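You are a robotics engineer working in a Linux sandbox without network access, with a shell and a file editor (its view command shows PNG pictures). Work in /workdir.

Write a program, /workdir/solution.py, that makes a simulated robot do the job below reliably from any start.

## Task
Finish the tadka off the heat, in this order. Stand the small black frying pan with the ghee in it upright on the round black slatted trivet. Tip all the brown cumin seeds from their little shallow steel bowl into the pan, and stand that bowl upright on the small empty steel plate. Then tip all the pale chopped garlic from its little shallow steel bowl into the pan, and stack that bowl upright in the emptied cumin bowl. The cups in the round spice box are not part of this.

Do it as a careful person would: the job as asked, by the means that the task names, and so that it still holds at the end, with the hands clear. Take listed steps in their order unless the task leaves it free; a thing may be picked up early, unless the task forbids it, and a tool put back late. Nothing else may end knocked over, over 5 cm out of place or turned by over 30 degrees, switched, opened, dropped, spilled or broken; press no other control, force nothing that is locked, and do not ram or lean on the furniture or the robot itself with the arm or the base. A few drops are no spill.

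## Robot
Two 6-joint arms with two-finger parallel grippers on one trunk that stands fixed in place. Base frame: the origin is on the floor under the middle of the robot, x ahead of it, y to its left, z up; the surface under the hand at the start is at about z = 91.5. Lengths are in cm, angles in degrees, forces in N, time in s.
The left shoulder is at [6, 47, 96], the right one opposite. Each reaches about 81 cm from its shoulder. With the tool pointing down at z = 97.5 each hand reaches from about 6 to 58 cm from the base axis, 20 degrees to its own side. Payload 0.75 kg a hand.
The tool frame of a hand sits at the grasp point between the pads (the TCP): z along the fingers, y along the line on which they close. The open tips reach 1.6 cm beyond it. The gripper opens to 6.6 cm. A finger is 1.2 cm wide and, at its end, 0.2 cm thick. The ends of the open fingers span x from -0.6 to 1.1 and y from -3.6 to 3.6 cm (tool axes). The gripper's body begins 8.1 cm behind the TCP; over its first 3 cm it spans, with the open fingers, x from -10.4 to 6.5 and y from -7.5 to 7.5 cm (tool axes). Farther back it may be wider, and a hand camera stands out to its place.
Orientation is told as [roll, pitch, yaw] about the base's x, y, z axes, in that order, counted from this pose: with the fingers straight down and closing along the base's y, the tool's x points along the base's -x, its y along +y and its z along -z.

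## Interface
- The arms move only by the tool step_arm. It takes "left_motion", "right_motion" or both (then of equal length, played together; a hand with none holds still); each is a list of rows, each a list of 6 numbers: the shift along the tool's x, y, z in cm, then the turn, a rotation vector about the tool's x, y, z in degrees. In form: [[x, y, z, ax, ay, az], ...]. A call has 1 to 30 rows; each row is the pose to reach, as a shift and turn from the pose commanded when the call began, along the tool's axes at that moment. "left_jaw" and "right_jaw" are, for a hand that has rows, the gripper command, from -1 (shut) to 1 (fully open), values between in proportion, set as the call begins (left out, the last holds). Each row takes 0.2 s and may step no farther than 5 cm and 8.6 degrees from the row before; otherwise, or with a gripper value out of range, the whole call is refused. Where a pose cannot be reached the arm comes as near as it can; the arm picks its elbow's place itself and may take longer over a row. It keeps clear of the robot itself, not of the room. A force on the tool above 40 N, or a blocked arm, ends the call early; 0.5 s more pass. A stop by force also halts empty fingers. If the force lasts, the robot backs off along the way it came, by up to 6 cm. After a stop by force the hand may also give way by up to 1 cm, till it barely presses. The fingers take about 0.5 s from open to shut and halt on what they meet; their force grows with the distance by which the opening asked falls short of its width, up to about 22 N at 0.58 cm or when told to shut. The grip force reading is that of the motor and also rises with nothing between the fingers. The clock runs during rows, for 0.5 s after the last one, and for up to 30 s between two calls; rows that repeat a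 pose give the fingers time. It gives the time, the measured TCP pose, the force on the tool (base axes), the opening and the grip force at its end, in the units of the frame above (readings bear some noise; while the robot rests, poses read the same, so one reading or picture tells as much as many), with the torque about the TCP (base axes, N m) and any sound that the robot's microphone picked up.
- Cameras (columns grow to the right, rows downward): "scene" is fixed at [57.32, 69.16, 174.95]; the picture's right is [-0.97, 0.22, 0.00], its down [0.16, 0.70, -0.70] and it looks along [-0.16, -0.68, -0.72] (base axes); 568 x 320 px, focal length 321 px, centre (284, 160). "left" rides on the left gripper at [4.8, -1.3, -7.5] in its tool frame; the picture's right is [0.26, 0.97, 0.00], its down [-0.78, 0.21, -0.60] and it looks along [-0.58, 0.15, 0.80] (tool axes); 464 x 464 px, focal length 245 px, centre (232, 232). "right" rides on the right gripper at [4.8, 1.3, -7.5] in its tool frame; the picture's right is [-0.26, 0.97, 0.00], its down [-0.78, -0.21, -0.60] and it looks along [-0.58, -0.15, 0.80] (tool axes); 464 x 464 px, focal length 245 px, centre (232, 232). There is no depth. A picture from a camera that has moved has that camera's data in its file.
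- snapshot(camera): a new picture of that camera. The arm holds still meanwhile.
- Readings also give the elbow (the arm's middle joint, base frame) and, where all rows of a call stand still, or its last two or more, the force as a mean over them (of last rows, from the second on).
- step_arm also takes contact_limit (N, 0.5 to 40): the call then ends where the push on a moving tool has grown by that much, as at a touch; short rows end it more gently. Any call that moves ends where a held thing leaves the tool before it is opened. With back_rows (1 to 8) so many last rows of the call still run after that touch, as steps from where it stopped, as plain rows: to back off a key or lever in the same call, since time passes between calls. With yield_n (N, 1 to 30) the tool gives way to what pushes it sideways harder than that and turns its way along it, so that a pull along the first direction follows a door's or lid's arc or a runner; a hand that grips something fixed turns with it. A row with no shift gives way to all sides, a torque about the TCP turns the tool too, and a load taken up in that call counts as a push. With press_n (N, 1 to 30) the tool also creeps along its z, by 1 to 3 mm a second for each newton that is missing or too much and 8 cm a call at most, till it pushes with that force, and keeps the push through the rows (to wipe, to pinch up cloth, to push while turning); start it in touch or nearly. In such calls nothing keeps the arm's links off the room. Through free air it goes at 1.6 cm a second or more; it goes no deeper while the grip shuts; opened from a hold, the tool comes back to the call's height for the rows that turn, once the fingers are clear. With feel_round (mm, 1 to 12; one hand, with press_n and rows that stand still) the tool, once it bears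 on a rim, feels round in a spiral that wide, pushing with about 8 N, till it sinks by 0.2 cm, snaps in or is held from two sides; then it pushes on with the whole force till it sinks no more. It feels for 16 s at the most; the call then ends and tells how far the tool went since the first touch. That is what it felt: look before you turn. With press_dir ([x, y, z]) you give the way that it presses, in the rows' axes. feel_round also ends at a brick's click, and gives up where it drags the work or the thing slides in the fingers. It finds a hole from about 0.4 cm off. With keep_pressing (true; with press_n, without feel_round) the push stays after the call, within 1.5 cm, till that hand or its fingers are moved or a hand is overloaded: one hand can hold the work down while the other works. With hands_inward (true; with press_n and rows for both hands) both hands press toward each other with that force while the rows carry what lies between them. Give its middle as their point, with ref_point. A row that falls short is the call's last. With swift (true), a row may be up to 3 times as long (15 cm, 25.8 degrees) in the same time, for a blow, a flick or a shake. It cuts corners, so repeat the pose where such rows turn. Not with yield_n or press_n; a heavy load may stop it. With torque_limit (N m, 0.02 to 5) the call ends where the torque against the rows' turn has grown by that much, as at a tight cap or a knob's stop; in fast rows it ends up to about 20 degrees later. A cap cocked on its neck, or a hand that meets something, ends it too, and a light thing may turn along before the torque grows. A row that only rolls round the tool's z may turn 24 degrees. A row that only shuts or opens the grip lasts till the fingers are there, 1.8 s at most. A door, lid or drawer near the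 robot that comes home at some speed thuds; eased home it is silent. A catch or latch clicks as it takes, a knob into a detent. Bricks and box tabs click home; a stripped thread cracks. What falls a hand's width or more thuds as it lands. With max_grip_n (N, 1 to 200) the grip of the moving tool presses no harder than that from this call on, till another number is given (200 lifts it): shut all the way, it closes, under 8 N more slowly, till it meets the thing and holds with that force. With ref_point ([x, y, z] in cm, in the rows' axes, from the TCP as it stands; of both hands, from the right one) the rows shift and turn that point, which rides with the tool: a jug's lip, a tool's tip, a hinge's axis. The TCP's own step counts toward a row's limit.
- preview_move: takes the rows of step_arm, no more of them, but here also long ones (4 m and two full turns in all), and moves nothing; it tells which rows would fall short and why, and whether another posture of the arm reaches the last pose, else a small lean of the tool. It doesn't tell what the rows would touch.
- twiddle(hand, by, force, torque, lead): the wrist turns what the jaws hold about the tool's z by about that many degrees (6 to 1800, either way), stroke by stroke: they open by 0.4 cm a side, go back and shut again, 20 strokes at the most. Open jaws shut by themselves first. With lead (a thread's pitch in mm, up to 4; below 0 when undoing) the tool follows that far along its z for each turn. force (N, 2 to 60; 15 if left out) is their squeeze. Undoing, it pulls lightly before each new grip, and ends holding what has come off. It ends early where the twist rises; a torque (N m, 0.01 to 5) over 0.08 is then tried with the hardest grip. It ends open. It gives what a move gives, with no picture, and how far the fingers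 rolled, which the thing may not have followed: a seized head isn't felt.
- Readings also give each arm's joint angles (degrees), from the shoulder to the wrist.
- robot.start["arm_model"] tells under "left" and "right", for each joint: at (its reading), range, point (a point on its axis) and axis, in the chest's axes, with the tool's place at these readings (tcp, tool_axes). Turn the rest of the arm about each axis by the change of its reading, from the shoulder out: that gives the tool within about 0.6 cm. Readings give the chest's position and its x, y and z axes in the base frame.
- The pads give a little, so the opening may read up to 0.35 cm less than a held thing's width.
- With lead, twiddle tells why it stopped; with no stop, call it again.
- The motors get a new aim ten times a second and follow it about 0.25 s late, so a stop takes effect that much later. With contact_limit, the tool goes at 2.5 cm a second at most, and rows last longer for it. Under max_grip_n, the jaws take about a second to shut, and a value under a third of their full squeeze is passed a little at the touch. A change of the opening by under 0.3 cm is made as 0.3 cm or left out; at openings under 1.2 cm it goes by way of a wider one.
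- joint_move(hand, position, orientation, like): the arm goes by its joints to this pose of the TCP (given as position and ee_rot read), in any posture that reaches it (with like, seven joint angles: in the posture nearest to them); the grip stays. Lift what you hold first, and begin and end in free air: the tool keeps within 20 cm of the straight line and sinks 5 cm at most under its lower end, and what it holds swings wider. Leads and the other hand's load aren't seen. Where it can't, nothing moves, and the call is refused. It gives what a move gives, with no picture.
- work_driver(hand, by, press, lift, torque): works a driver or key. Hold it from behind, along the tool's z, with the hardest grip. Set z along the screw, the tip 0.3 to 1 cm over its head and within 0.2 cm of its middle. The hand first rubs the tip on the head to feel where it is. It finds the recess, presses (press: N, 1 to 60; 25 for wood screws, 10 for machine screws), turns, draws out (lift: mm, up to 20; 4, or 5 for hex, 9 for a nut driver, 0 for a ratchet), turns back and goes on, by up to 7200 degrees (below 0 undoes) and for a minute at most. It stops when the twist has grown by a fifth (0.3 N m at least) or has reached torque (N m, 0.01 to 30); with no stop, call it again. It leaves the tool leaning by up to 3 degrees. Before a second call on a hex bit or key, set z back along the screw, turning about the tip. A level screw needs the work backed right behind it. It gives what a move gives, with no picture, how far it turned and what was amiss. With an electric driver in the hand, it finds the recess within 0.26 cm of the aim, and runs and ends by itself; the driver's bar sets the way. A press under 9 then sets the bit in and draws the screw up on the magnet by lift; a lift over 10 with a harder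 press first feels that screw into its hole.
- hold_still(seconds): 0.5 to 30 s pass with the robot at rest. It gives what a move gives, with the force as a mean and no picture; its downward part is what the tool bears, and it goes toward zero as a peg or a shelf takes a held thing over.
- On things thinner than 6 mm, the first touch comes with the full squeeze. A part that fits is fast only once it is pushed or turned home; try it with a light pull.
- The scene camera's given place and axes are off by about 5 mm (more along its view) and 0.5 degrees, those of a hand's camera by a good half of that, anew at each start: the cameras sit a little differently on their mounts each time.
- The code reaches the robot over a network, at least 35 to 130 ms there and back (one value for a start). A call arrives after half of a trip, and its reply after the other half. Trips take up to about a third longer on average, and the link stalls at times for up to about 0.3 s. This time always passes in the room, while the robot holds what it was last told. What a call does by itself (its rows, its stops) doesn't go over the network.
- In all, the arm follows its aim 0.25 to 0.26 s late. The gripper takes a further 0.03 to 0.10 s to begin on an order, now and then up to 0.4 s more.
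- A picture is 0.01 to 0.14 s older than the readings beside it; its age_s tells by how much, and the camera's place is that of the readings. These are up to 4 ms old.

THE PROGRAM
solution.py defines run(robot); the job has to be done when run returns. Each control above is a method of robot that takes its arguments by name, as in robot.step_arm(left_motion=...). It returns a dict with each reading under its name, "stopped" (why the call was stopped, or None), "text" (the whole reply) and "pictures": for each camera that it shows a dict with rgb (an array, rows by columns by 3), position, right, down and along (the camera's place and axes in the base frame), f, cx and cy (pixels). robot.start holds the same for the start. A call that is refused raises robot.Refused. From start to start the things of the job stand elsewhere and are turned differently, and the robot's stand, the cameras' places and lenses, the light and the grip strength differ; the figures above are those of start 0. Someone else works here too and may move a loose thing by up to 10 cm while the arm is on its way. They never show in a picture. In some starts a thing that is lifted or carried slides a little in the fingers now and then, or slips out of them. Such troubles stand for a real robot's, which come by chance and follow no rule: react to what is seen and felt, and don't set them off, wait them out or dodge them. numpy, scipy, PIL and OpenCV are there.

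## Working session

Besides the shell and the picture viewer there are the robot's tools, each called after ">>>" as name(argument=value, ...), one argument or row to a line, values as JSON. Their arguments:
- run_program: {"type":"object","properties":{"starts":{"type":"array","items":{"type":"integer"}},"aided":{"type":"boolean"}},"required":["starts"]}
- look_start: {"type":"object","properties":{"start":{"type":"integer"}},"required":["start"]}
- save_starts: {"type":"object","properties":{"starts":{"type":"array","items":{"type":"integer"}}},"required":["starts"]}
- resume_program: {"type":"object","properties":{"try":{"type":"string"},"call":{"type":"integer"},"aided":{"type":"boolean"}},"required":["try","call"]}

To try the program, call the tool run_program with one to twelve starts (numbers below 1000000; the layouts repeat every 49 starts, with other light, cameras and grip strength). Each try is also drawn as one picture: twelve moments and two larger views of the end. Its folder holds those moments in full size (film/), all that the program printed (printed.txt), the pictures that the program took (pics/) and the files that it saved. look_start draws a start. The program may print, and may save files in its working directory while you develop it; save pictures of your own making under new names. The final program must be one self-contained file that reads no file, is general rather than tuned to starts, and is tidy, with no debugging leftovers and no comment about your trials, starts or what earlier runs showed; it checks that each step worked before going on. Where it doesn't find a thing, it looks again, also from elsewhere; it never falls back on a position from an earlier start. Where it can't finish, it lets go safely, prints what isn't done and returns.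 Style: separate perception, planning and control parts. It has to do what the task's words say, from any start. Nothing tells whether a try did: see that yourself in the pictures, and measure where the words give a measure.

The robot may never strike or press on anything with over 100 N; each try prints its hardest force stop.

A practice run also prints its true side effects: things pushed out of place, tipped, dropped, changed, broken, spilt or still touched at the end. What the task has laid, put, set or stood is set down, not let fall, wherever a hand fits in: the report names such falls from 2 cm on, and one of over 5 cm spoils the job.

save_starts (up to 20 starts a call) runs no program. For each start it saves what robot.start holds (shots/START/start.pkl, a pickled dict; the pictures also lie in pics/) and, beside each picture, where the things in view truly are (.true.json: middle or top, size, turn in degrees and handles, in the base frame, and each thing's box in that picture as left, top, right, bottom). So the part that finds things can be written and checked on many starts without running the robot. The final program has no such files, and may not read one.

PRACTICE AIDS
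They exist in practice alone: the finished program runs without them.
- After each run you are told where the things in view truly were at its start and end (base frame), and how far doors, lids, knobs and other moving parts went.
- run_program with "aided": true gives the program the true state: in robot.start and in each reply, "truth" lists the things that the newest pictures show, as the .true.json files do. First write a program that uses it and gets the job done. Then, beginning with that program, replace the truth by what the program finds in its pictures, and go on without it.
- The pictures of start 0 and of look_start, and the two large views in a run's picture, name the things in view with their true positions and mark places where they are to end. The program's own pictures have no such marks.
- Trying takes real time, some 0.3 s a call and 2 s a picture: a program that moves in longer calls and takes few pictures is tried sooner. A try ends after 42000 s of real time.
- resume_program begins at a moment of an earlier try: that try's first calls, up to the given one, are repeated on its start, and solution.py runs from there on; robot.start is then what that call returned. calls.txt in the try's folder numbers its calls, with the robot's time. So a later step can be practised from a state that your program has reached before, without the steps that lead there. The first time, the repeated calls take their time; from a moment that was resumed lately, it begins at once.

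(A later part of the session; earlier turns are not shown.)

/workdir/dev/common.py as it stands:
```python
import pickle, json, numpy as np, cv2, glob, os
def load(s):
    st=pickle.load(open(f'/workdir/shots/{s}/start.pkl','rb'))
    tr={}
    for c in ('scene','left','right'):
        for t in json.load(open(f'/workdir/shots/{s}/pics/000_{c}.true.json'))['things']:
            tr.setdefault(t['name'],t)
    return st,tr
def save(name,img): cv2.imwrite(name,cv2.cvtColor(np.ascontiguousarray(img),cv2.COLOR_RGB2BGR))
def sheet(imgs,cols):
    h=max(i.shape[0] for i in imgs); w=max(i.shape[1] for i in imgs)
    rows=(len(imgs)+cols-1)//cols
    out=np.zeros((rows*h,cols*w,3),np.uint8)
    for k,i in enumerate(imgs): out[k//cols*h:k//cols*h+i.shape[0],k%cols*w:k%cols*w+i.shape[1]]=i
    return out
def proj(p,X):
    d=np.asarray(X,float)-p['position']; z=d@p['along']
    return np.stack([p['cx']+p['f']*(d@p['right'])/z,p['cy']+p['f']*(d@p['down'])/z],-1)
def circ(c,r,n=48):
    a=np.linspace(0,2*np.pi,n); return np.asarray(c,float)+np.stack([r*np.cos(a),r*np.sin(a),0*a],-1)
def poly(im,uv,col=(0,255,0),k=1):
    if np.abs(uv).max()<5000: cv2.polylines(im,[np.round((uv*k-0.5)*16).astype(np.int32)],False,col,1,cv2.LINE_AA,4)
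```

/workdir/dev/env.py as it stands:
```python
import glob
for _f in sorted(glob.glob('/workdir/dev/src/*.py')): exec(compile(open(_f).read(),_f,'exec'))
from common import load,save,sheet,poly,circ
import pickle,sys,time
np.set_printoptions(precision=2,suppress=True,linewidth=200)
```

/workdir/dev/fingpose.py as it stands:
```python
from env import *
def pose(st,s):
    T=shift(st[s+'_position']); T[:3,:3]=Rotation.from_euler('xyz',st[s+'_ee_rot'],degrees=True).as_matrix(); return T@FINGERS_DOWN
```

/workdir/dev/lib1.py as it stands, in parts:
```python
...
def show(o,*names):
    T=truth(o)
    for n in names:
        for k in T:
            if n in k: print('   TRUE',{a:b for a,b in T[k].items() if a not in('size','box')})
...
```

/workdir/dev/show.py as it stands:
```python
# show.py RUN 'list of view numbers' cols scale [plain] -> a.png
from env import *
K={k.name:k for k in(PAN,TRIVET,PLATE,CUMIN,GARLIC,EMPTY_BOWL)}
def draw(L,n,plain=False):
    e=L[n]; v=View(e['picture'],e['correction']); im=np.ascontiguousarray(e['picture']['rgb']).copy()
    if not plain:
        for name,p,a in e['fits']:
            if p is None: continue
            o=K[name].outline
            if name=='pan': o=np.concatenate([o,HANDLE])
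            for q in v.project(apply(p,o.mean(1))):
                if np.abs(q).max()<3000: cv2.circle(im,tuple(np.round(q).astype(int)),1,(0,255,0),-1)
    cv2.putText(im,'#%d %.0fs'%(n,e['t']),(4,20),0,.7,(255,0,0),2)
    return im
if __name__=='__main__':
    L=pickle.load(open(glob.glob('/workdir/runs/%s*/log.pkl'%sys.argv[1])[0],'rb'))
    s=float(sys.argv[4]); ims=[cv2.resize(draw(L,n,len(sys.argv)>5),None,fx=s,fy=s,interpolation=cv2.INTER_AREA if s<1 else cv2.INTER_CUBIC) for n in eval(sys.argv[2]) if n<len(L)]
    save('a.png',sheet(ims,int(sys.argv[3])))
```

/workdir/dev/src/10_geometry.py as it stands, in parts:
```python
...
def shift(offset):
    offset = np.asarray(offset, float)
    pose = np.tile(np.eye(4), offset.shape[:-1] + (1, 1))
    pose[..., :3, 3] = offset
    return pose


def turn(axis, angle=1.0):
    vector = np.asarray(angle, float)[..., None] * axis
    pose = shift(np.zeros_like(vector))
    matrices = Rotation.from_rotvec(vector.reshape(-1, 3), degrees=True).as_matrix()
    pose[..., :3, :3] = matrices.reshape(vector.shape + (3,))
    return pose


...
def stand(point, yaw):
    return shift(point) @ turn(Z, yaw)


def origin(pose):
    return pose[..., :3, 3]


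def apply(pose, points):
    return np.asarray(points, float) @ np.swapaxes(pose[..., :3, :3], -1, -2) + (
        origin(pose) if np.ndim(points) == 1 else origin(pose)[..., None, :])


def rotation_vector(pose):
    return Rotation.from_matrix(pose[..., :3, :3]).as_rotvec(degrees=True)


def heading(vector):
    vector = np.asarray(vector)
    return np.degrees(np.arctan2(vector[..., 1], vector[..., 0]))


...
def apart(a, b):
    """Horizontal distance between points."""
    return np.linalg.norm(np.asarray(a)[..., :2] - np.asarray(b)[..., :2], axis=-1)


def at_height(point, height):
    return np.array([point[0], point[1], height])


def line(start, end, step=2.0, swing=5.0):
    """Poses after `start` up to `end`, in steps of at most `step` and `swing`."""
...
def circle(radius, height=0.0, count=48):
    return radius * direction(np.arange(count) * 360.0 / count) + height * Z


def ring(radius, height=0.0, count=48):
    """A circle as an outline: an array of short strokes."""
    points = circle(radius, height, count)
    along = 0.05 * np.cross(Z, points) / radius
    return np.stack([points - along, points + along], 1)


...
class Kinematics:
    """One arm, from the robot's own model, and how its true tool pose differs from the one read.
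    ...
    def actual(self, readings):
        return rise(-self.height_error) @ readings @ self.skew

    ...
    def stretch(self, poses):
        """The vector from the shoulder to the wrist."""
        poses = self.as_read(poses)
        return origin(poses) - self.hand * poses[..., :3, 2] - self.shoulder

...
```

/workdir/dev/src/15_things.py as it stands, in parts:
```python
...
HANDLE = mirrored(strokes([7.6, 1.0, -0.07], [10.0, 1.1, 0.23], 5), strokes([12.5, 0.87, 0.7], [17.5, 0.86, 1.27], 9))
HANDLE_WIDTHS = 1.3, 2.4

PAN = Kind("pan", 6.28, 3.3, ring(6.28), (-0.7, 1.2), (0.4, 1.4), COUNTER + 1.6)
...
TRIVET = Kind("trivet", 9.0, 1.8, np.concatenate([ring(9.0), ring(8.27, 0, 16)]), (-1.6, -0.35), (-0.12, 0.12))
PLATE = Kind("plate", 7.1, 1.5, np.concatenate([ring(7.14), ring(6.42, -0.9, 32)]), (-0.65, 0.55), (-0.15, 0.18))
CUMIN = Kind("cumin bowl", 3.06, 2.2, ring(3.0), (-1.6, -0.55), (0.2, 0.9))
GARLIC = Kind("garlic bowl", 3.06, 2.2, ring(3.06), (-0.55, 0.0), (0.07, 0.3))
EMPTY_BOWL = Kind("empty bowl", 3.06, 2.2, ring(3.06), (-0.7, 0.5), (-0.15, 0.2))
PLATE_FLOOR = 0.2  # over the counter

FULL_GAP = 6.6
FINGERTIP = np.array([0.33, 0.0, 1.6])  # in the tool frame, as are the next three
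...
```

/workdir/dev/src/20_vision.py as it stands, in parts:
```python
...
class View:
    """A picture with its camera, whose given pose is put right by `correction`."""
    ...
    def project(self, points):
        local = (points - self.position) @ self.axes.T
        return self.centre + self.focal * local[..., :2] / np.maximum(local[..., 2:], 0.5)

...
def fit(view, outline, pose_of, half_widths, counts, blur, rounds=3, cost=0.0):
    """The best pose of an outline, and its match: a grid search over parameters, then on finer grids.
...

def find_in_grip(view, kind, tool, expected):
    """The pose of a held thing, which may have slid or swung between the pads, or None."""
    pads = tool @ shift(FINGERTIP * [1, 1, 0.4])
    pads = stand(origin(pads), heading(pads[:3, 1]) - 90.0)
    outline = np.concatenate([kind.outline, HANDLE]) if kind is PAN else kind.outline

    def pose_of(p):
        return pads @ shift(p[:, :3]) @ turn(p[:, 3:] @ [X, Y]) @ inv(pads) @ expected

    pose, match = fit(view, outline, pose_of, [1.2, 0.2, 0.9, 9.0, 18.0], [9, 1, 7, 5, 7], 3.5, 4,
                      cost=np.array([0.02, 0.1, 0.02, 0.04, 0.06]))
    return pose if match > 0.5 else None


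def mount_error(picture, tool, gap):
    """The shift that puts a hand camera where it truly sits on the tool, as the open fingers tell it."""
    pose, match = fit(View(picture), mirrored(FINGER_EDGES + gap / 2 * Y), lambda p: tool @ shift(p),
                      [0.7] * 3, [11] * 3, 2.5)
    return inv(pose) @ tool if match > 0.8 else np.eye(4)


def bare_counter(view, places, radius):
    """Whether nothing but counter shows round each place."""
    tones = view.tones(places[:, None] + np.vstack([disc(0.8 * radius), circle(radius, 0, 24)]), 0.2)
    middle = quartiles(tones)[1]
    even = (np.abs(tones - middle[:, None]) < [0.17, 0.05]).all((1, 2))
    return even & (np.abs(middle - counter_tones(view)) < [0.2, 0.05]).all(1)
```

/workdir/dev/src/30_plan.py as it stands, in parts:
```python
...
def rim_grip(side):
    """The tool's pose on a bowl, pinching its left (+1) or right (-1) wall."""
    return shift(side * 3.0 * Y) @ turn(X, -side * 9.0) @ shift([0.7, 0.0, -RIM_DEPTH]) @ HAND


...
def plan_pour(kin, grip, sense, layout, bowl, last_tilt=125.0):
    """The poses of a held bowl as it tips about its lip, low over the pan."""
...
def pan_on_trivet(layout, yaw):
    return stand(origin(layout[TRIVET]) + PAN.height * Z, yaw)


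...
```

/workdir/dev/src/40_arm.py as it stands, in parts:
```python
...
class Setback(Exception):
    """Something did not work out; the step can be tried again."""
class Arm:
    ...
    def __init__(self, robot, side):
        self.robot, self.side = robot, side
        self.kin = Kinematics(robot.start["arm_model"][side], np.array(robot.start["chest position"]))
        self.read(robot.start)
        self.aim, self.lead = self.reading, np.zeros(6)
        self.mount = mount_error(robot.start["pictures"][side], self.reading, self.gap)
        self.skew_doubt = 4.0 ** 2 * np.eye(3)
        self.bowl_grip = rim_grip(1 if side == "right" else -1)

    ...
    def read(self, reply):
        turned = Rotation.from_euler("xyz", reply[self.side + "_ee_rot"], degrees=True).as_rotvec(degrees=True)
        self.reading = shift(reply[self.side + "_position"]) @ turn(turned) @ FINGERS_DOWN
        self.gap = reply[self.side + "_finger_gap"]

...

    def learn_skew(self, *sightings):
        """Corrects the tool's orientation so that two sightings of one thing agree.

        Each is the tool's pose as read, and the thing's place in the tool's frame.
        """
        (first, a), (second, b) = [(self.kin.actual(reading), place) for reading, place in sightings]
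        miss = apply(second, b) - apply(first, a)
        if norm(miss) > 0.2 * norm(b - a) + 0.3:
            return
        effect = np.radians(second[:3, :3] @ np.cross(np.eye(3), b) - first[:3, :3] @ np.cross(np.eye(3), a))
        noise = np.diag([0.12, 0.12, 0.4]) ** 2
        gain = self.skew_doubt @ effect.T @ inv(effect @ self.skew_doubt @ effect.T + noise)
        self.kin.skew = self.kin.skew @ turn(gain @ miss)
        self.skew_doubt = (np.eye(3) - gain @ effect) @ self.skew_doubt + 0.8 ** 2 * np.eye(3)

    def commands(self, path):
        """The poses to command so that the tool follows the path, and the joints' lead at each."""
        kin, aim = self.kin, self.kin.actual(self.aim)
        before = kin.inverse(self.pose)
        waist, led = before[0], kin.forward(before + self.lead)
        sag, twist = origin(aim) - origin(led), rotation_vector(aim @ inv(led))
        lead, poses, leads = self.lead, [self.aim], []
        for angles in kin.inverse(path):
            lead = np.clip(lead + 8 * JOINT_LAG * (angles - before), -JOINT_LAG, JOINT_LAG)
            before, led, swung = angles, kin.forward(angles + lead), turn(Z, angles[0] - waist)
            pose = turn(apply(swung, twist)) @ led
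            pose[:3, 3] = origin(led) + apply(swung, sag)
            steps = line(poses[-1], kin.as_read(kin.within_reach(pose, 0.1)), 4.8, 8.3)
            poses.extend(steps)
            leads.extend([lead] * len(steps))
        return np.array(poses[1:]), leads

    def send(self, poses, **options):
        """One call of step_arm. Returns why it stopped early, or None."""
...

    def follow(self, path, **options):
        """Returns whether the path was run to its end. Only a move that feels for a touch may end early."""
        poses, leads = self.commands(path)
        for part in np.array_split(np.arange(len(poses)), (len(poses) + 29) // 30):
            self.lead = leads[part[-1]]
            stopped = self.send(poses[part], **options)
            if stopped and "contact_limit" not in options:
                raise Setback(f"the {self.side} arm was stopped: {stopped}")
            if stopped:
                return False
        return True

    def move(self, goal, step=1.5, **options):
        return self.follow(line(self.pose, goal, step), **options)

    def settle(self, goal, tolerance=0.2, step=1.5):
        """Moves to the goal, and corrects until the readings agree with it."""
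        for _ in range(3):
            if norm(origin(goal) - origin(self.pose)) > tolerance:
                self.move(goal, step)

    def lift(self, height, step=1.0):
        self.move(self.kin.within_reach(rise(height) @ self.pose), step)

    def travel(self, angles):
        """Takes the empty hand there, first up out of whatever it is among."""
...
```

View /workdir/dev/a.png

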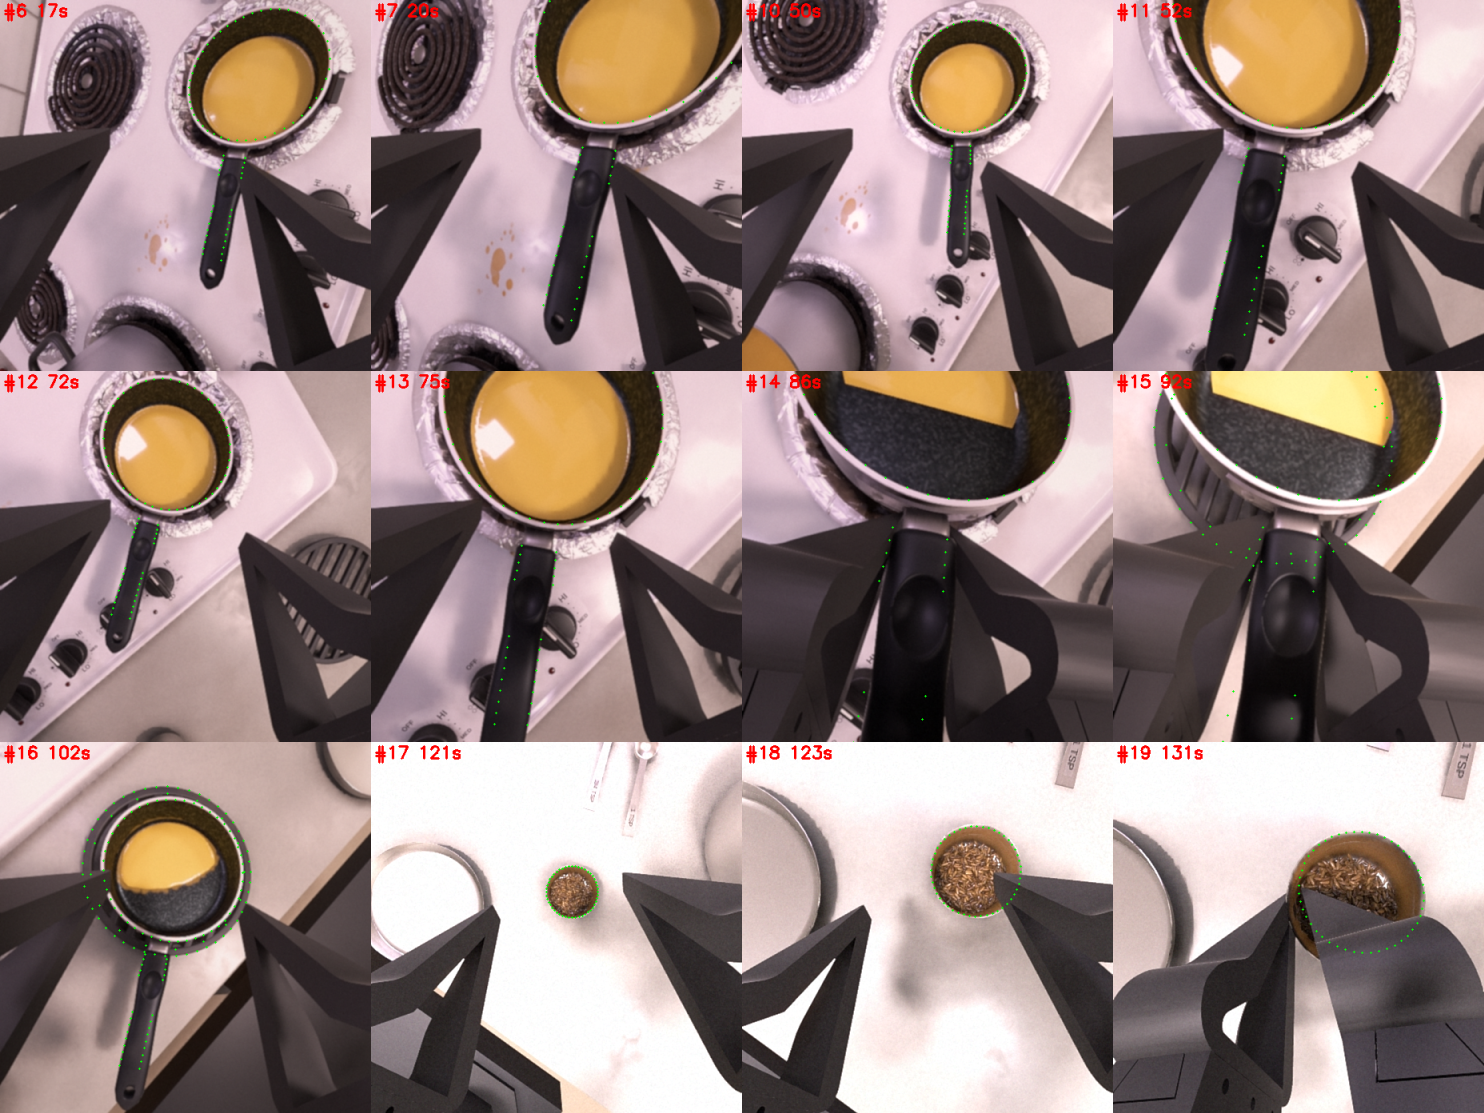

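```bash
cd /workdir/dev; python show.py 011 '[20,21,22,23,26,27,28,29,31,36,39,40]' 4 0.8
```

```text
(no output)
```

View /workdir/dev/a.png

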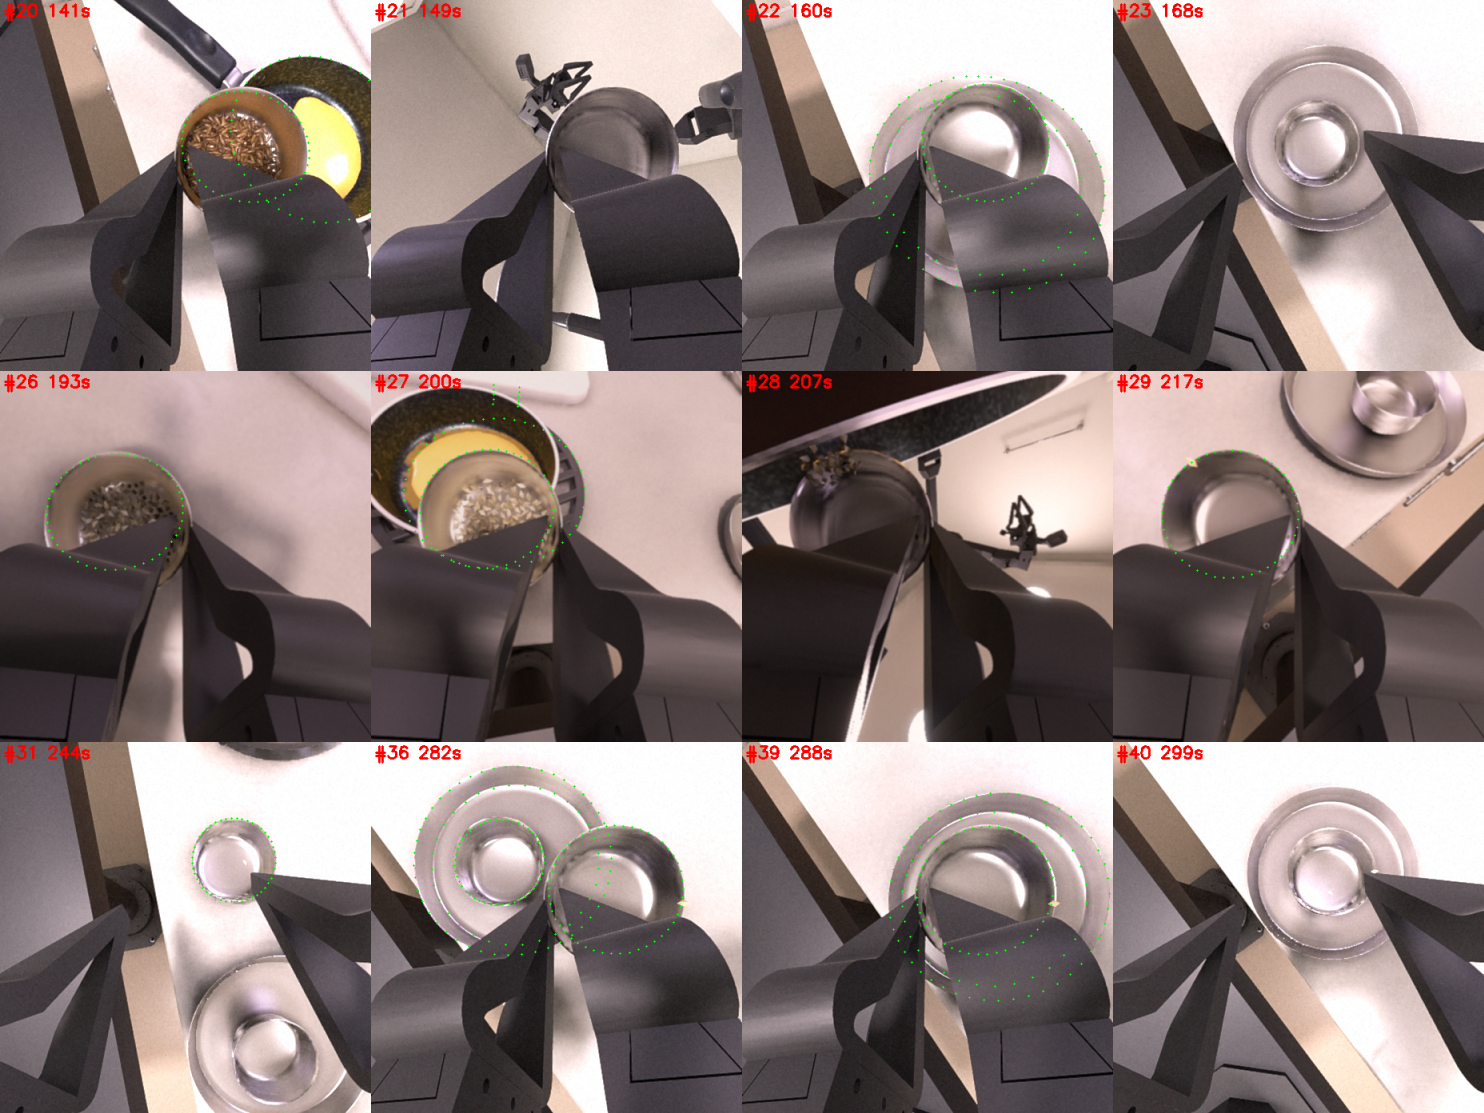

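```bash
cd /workdir/dev; cat > t1.py <<'E'
from env import *
L=pickle.load(open('/workdir/runs/011_start0/log.pkl','rb'))
ims=[]
for n,(x,y) in [(22,(305,180)),(35,(305,180)),(39,(305,180)),(29,(150,180)),(28,(150,180)),(21,(305,180)),(23,(255,185)),(31,(290,150)),(34,(290,150)),(40,(265,165))]:
    im=L[n]['picture']['rgb'][y-100:y+100,x-100:x+100]
    im=cv2.resize(im,None,fx=1.5,fy=1.5,interpolation=cv2.INTER_CUBIC); cv2.putText(im,'#%d'%n,(4,20),0,.7,(255,0,0),2); ims.append(im)
save('a.png',sheet(ims,5))
E
python t1.py
```

```text
(no output)
```

View /workdir/dev/a.png

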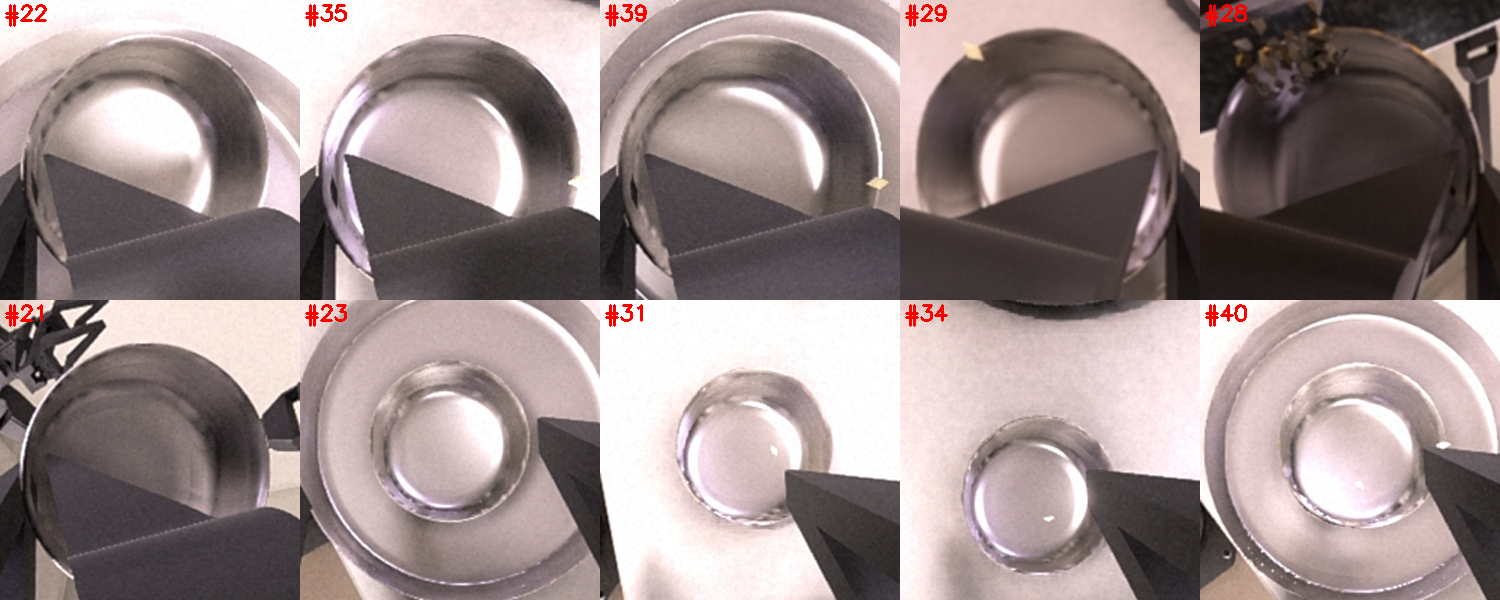

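```bash
cd /workdir/dev; cat > t1.py <<'E'
from env import *
L=pickle.load(open('/workdir/runs/011_start0/log.pkl','rb'))
ims=[]
for n in [19,20,22,26,27,29,35,36,37,38,39]:
    e=L[n]; v=View(e['picture'],e['correction']); v.hidden=e['hidden']
    g=rim_grip(1 if e['side']=='right' else -1); ex=e['tool']@inv(g)
    p,m=fit(v,ring(3.06),lambda p:ex@shift(p),[1,.6,1],[11,7,9],2.5,4)
    out=[n,origin(inv(ex)@p),round(m,2)]
    if n in(22,29,35,36,37,38,39):
        res=[]
        for r in np.arange(1.9,2.8,.1):
            q,m2=fit(v,ring(r,-1.9),lambda a:p@shift(a),[.4,.4,0],[17,17,1],1.5,2); res.append((round(m2,2),round(r,2),origin(inv(p)@q)[:2]))
        out+=sorted(res,key=lambda a:-a[0])[:2]
    print(*out)
    x=305 if e['side']=='right' else 150
    im=np.ascontiguousarray(e['picture']['rgb']).copy(); im[v.hidden>0]=(im[v.hidden>0]*.7+[0,0,70]).astype(np.uint8)
    im=cv2.resize(im,None,fx=1.5,fy=1.5,interpolation=cv2.INTER_CUBIC)
    for o in(circle(3.06),circle(2.3,-1.9)):
        for q in v.project(apply(p,o)): cv2.circle(im,tuple(np.round((q+.5)*1.5-.5).astype(int)),1,(0,255,0),-1)
    ims.append(im[120:440,int(x*1.5)-150:int(x*1.5)+150])
save('a.png',sheet(ims,4))
E
python t1.py
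```

```text
19 [0.07 0.48 0.06] 1.4
20 [ 0.14  0.42 -0.12] 1.26
22 [ 0.57  0.14 -0.69] 1.25 (np.float64(1.14), np.float64(2.5), array([0.23, 0.2 ])) (np.float64(1.14), np.float64(2.6), array([0.05, 0.19]))
26 [-0.2  -0.69  0.3 ] 1.28
27 [ 0.16 -0.57 -0.02] 1.42
29 [ 0.34 -0.49 -0.17] 1.52 (np.float64(0.99), np.float64(2.4), array([-0.01,  0.16])) (np.float64(0.97), np.float64(2.2), array([0.08, 0.36]))
35 [0.34 0.29 0.14] 1.41 (np.float64(1.2), np.float64(2.7), array([0.06, 0.1 ])) (np.float64(1.06), np.float64(2.5), array([ 0.17, -0.1 ]))
36 [0.3  0.35 0.03] 1.29 (np.float64(1.17), np.float64(2.4), array([ 0.05, -0.21])) (np.float64(1.11), np.float64(2.5), array([-0.02, -0.12]))
37 [ 0.42  0.3  -0.03] 1.16 (np.float64(1.12), np.float64(2.7), array([-0.22,  0.  ])) (np.float64(1.05), np.float64(2.3), array([0.36, 0.07]))
38 [0.23 0.43 0.19] 1.28 (np.float64(1.01), np.float64(2.3), array([0.45, 0.04])) (np.float64(1.01), np.float64(2.7), array([-0.13,  0.  ]))
39 [0.19 0.46 0.22] 1.3 (np.float64(1.19), np.float64(2.7), array([-0.07, -0.01])) (np.float64(1.16), np.float64(2.6), array([ 0.05, -0.05]))
```

View /workdir/dev/a.png

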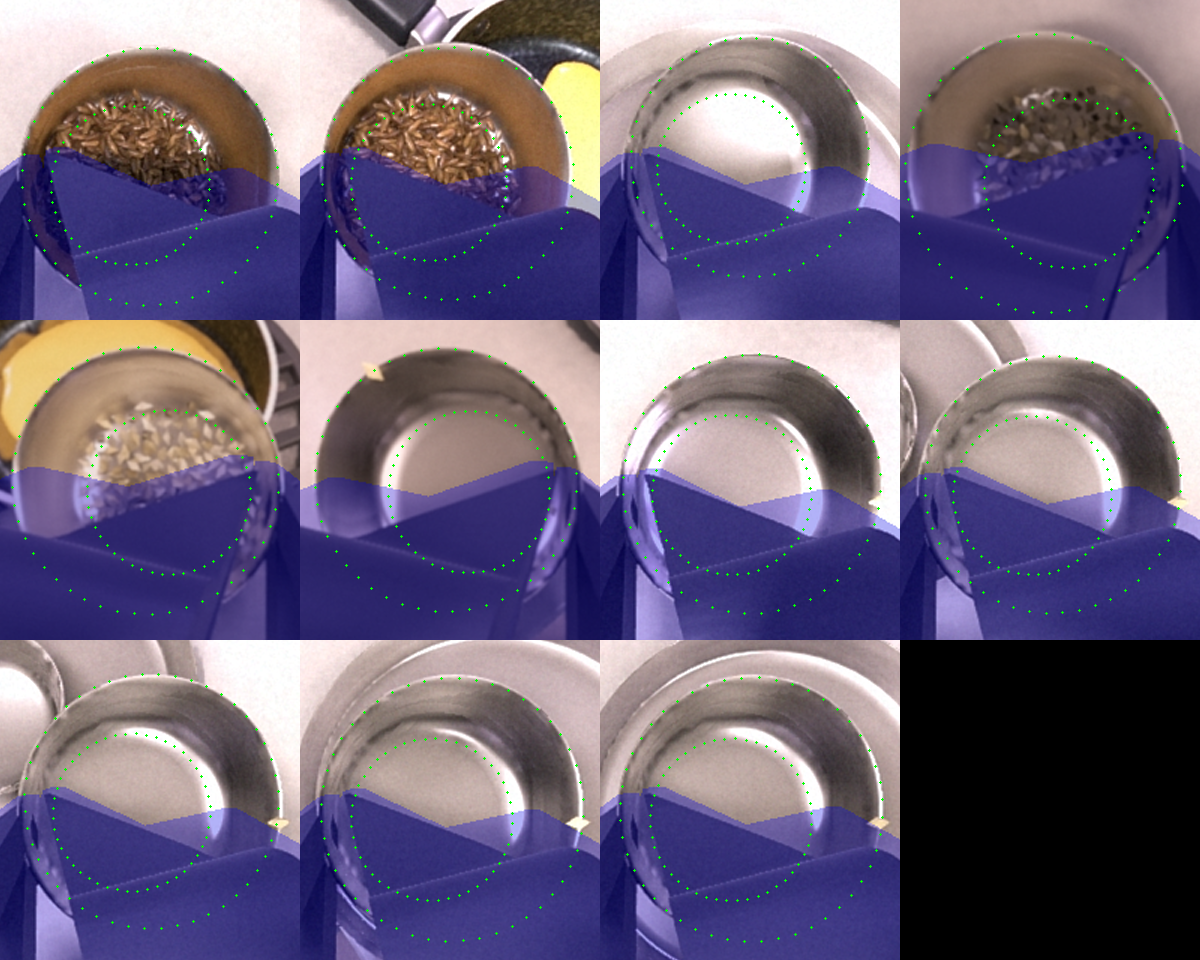

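```bash
cd /workdir/dev; cat p1.py | head -40; cat > t1.py <<'E'
from env import *
exec(open('v1.py').read().split('if __name__')[0].split('for s in')[0]) if 0 else 0
TN={PAN:'small frying pan',TRIVET:'trivet',PLATE:'chilli plate',CUMIN:'cumin bowl',GARLIC:'garlic bowl'}
for s in range(0,40,4):
    st,tr=load(s)
    if not all(n in tr for n in TN.values()): continue
    lay={k:stand(at_height(tr[n]['centre'],k.top),0.) for k,n in TN.items()}
    lay[PAN]=pan_on_trivet(lay,122.)
    for side in('left','right'):
        kin=Kinematics(st['arm_model'][side],np.array(st['chest position'])); g=rim_grip(1 if side=='right' else -1)
        o=[]
        for t in(125.,140.,155.):
            for sense in(1,-1):
                p=plan_pour(kin,g,sense,lay,GARLIC,t)
                low=apply(p.poses,circle(3.06))[...,2].min(1)
                o.append('%4.1f h%3.0f/%3.0f'%(p.merit,low[4]-96.6,low[-1]-96.6))
        print(s,side[0],' | '.join(o))
E
python t1.py
```

```text
from v1 import *
st=load(0)[0]; K={s:Kinematics(st['arm_model'][s],np.array(st['chest position'])) for s in('left','right')}
G={'left':rim_grip(-1),'right':rim_grip(1)}
def layout(s):
    tr=load(s)[1]; return {k:stand(tplace(tr,k),96. if k is PAN else 0.) for k in NAMES}
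if __name__=='__main__':
 for s in range(0,40):
    lay=layout(s); t0=time.time()
    def room(y):
        l={**lay,PAN:pan_on_trivet(lay,y)}
        return max(min(plan_stance(K['left'],G['left'],e,origin(l[GARLIC]),l,GARLIC).merit,plan_pour(K['left'],G['left'],e,l,GARLIC).merit) for e in(1,-1))
    rl={y:room(y) for y in np.arange(30.,140,10)}
    p=plan_pan(K['left'],lay,rl); y0,y1=yaw_of(p.poses); sw=plan_swing(K['left'],lay[PAN],y0)
    out='%2d pan %.1f %3.0f>%3.0f sw %.1f |'%(s,p.merit,y0,y1,sw.merit); l={**lay,PAN:p.poses[1]}; pl=at_height(origin(l[PLATE]),93.9)
    for side,b in(('right',CUMIN),('left',GARLIC)):
        for e in(1,-1):
            po=plan_pour(K[side],G[side],e,l,b); lip=apply(po.poses[4:8],circle(3.06))[...,2].min(1).mean()
            out+=' %4.1f %4.1f(%3.0f) %4.1f,'%(plan_stance(K[side],G[side],e,origin(l[b]),l,b).merit,po.merit,lip,plan_stance(K[side],G[side],e,pl,l,b).merit)
        out+=' |'
    if s%2==0 or s in(19,25,39): print(out)
 print(time.time()-t0)
0 l  2.5 h  2/  2 |  2.5 h  2/  8 |  2.5 h  2/  5 |  2.5 h  2/ 11 |  2.5 h  2/ 10 |  2.0 h  2/ 15
0 r  2.5 h  2/  8 | -0.7 h  2/  2 |  1.8 h  2/ 11 | -0.7 h  2/  6 |  0.6 h  2/ 15 | -0.7 h  2/ 11
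4 l  2.5 h  2/  2 |  2.5 h  2/  8 |  2.5 h  2/  5 |  2.5 h  2/ 11 |  2.4 h  2/ 10 |  2.1 h  2/ 15
4 r -3.4 h  2/  8 | -5.0 h  2/  6 | -3.4 h  2/ 11 | -5.0 h  2/  9 | -3.4 h  2/ 15 | -5.0 h  2/ 13
8 l  2.3 h  2/  2 |  2.5 h  2/  8 |  2.3 h  2/  6 |  2.5 h  2/ 11 |  2.2 h  2/ 11 |  1.4 h  2/ 15
8 r  2.5 h  2/  8 |  2.5 h  2/  2 |  2.5 h  2/ 11 |  2.5 h  2/  5 |  1.7 h  2/ 15 |  2.5 h  2/ 10
12 l  2.4 h  2/  2 |  2.5 h  2/  8 |  2.4 h  2/  5 |  2.5 h  2/ 11 |  2.4 h  2/ 10 |  1.7 h  2/ 15
12 r  1.8 h  2/  8 | -0.3 h  2/  4 |  1.0 h  2/ 11 | -0.3 h  2/  7 |  0.1 h  2/ 15 | -0.3 h  2/ 12
16 l  2.5 h  2/  4 |  2.5 h  2/  8 |  2.5 h  2/  7 |  2.2 h  2/ 11 |  2.5 h  2/ 12 |  1.5 h  2/ 15
16 r  2.5 h  2/  8 | -0.6 h  2/  2 |  1.8 h  2/ 11 | -0.6 h  2/  6 |  0.6 h  2/ 15 | -0.6 h  2/ 11
20 l  2.5 h  2/  4 |  1.3 h  2/  8 |  2.5 h  2/  7 |  0.4 h  2/ 11 |  2.5 h  2/ 12 |  0.3 h  2/ 15
20 r -5.3 h  2/  8 | -6.8 h  2/  6 | -5.3 h  2/ 11 | -6.8 h  2/  9 | -5.3 h  2/ 15 | -6.8 h  2/ 13
24 l  2.5 h  2/  2 |  2.5 h  2/  8 |  2.5 h  2/  5 |  2.5 h  2/ 11 |  2.5 h  2/ 10 |  1.9 h  2/ 15
24 r  0.6 h  2/  8 | -1.1 h  2/  4 |  0.4 h  2/ 11 | -1.1 h  2/  7 |  0.1 h  2/ 15 | -1.1 h  2/ 12
28 l  2.5 h  2/  2 |  2.5 h  2/  8 |  2.5 h  2/  5 |  2.5 h  2/ 11 |  2.5 h  2/ 10 |  2.3 h  2/ 15
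28 r  2.2 h  2/  8 |  0.1 h  2/  4 |  1.2 h  2/ 11 |  0.1 h  2/  7 |  0.2 h  2/ 15 |  0.3 h  2/ 12
32 l  2.3 h  2/  2 |  2.5 h  2/  8 |  2.3 h  2/  5 |  2.5 h  2/ 11 |  2.3 h  2/ 10 |  1.7 h  2/ 15
32 r  2.5 h  2/  8 |  0.0 h  2/  2 |  2.0 h  2/ 11 |  0.0 h  2/  6 |  0.8 h  2/ 15 |  0.0 h  2/ 11
36 l  2.5 h  2/  2 |  2.5 h  2/  8 |  2.5 h  2/  5 |  2.5 h  2/ 11 |  2.5 h  2/ 10 |  2.1 h  2/ 15
36 r  2.5 h  2/  8 |  0.8 h  2/  2 |  2.3 h  2/ 11 |  0.8 h  2/  6 |  0.9 h  2/ 15 |  0.8 h  2/ 11
```

```bash
cd /workdir/dev
python - <<'E'
import re
def sub(path,a,b):
    s=open(path).read(); assert a in s,(path,a); open(path,'w').write(s.replace(a,b))
p='src/15_things.py'
sub(p,"HANDLE_WIDTHS = 1.3, 2.4\n","")
sub(p,"PLATE_FLOOR = 0.2  # over the counter\n","RIM_OVER = {PLATE: 1.1, CUMIN: 1.3}  # by how much a bowl's rim stands over the rim of what it rests in\n")
p='src/20_vision.py'
s=open(p).read()
a=s.index('def find_in_grip'); b=s.index('def mount_error')
s=s[:a]+'''def find_in_grip(view, kind, tool, expected):
    """The pose of a held thing, which may have slid or swung between the pads, or None.

    A bowl's rim tells little about its tilt, so that is only changed where no shift fits.
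    """
    pads = tool @ shift(FINGERTIP * [1, 1, 0.4])
    pads = stand(origin(pads), heading(pads[:3, 1]) - 90.0)

    def pose_of(p):
        return pads @ shift(p[:, :3]) @ turn(p[:, 3:] @ [X, Y]) @ inv(pads) @ expected

    if kind is not PAN:
        pose, match = fit(view, kind.outline, pose_of, [1.2, 0.7, 1.0, 0, 0], [13, 9, 9, 1, 1], 2.5,
                          cost=np.array([0.05, 0.05, 0.15, 0, 0]))
        if match > 0.9:
            return pose
    outline = np.concatenate([kind.outline, HANDLE]) if kind is PAN else kind.outline
    pose, match = fit(view, outline, pose_of, [1.2, 0.2, 0.9, 9.0, 18.0], [9, 1, 7, 5, 7], 3.5, 4,
                      cost=np.array([0.02, 0.1, 0.02, 0.04, 0.06]))
    return pose if match > 0.5 else None


def hand_error(kin, sightings):
    """The turn that makes sightings of one thing agree, and by how much they still disagree.

    Each is the tool's pose as read, and the thing's place in the tool's frame.
    """
    readings, places = map(np.array, zip(*sightings))
    tools = kin.actual(readings)
    seen = origin(tools @ shift(places))
    effects = np.radians(tools[:, :3, :3] @ np.cross(np.eye(3), places[:, None]))
    misses, effects = seen - seen.mean(0), effects - effects.mean(0)
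    trust = 1 / np.array([0.08, 0.08, 0.4])
    rows = np.vstack([*(effects * trust[:, None]), np.eye(3) / 4.0])
    wanted = np.r_[(misses * trust).ravel(), -0.4 * rotation_vector(kin.skew) / 4.0]
    change = np.linalg.lstsq(rows, wanted, rcond=None)[0]
    return turn(change), apart(misses, effects @ change).max()


'''+s[b:]
open(p,'w').write(s)
p='src/40_arm.py'
s=open(p).read()
a=s.index('    def learn_skew'); b=s.index('    def commands')
s=s[:a]+s[b:]
s=s.replace("        self.skew_doubt = 4.0 ** 2 * np.eye(3)\n","")
a=s.index('    def follow'); b=s.index('    def move')
s=s[:a]+'''    def follow(self, path, **options):
        """Returns whether the path was run to its end. Only a move that feels for a touch may end early.

        Near full stretch the joints' friction reads as a large force, so a stop there is not final at once.
        """
        poses, leads = self.commands(path)
        done, stops = 0, 0
        while done < len(poses):
            rows = np.concatenate([line(self.aim, poses[done], 4.9, 8.5)[:-1], poses[done:]])
            rows = np.array_split(rows, (len(rows) + 29) // 30)[0]
            end = np.flatnonzero((poses == rows[-1]).all((1, 2)))[-1]
            stopped = self.send(rows, **options)
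            self.lead = leads[end]
            if not stopped:
                done = end + 1
                continue
            if "contact_limit" in options:
                return False
            stops += 1
            if stops > 3 or "force" not in stopped or self.kin.span - norm(self.kin.stretch(self.pose)) > 6.0:
                raise Setback(f"the {self.side} arm was stopped: {stopped}")
            done += np.argmin(norm(origin(poses[done:end + 1]) - origin(self.reading), axis=1))
        return True

'''+s[b:]
open(p,'w').write(s)
E
cat src/40_arm.py | sed -n 28,100p >/dev/null; grep -n "def commands" -A22 src/40_arm.py | head -5
```

```text
38:    def commands(self, path):
39-        """The poses to command so that the tool follows the path, and the joints' lead at each."""
40-        kin, aim = self.kin, self.kin.actual(self.aim)
41-        before = kin.inverse(self.pose)
42-        waist, led = before[0], kin.forward(before + self.lead)
```

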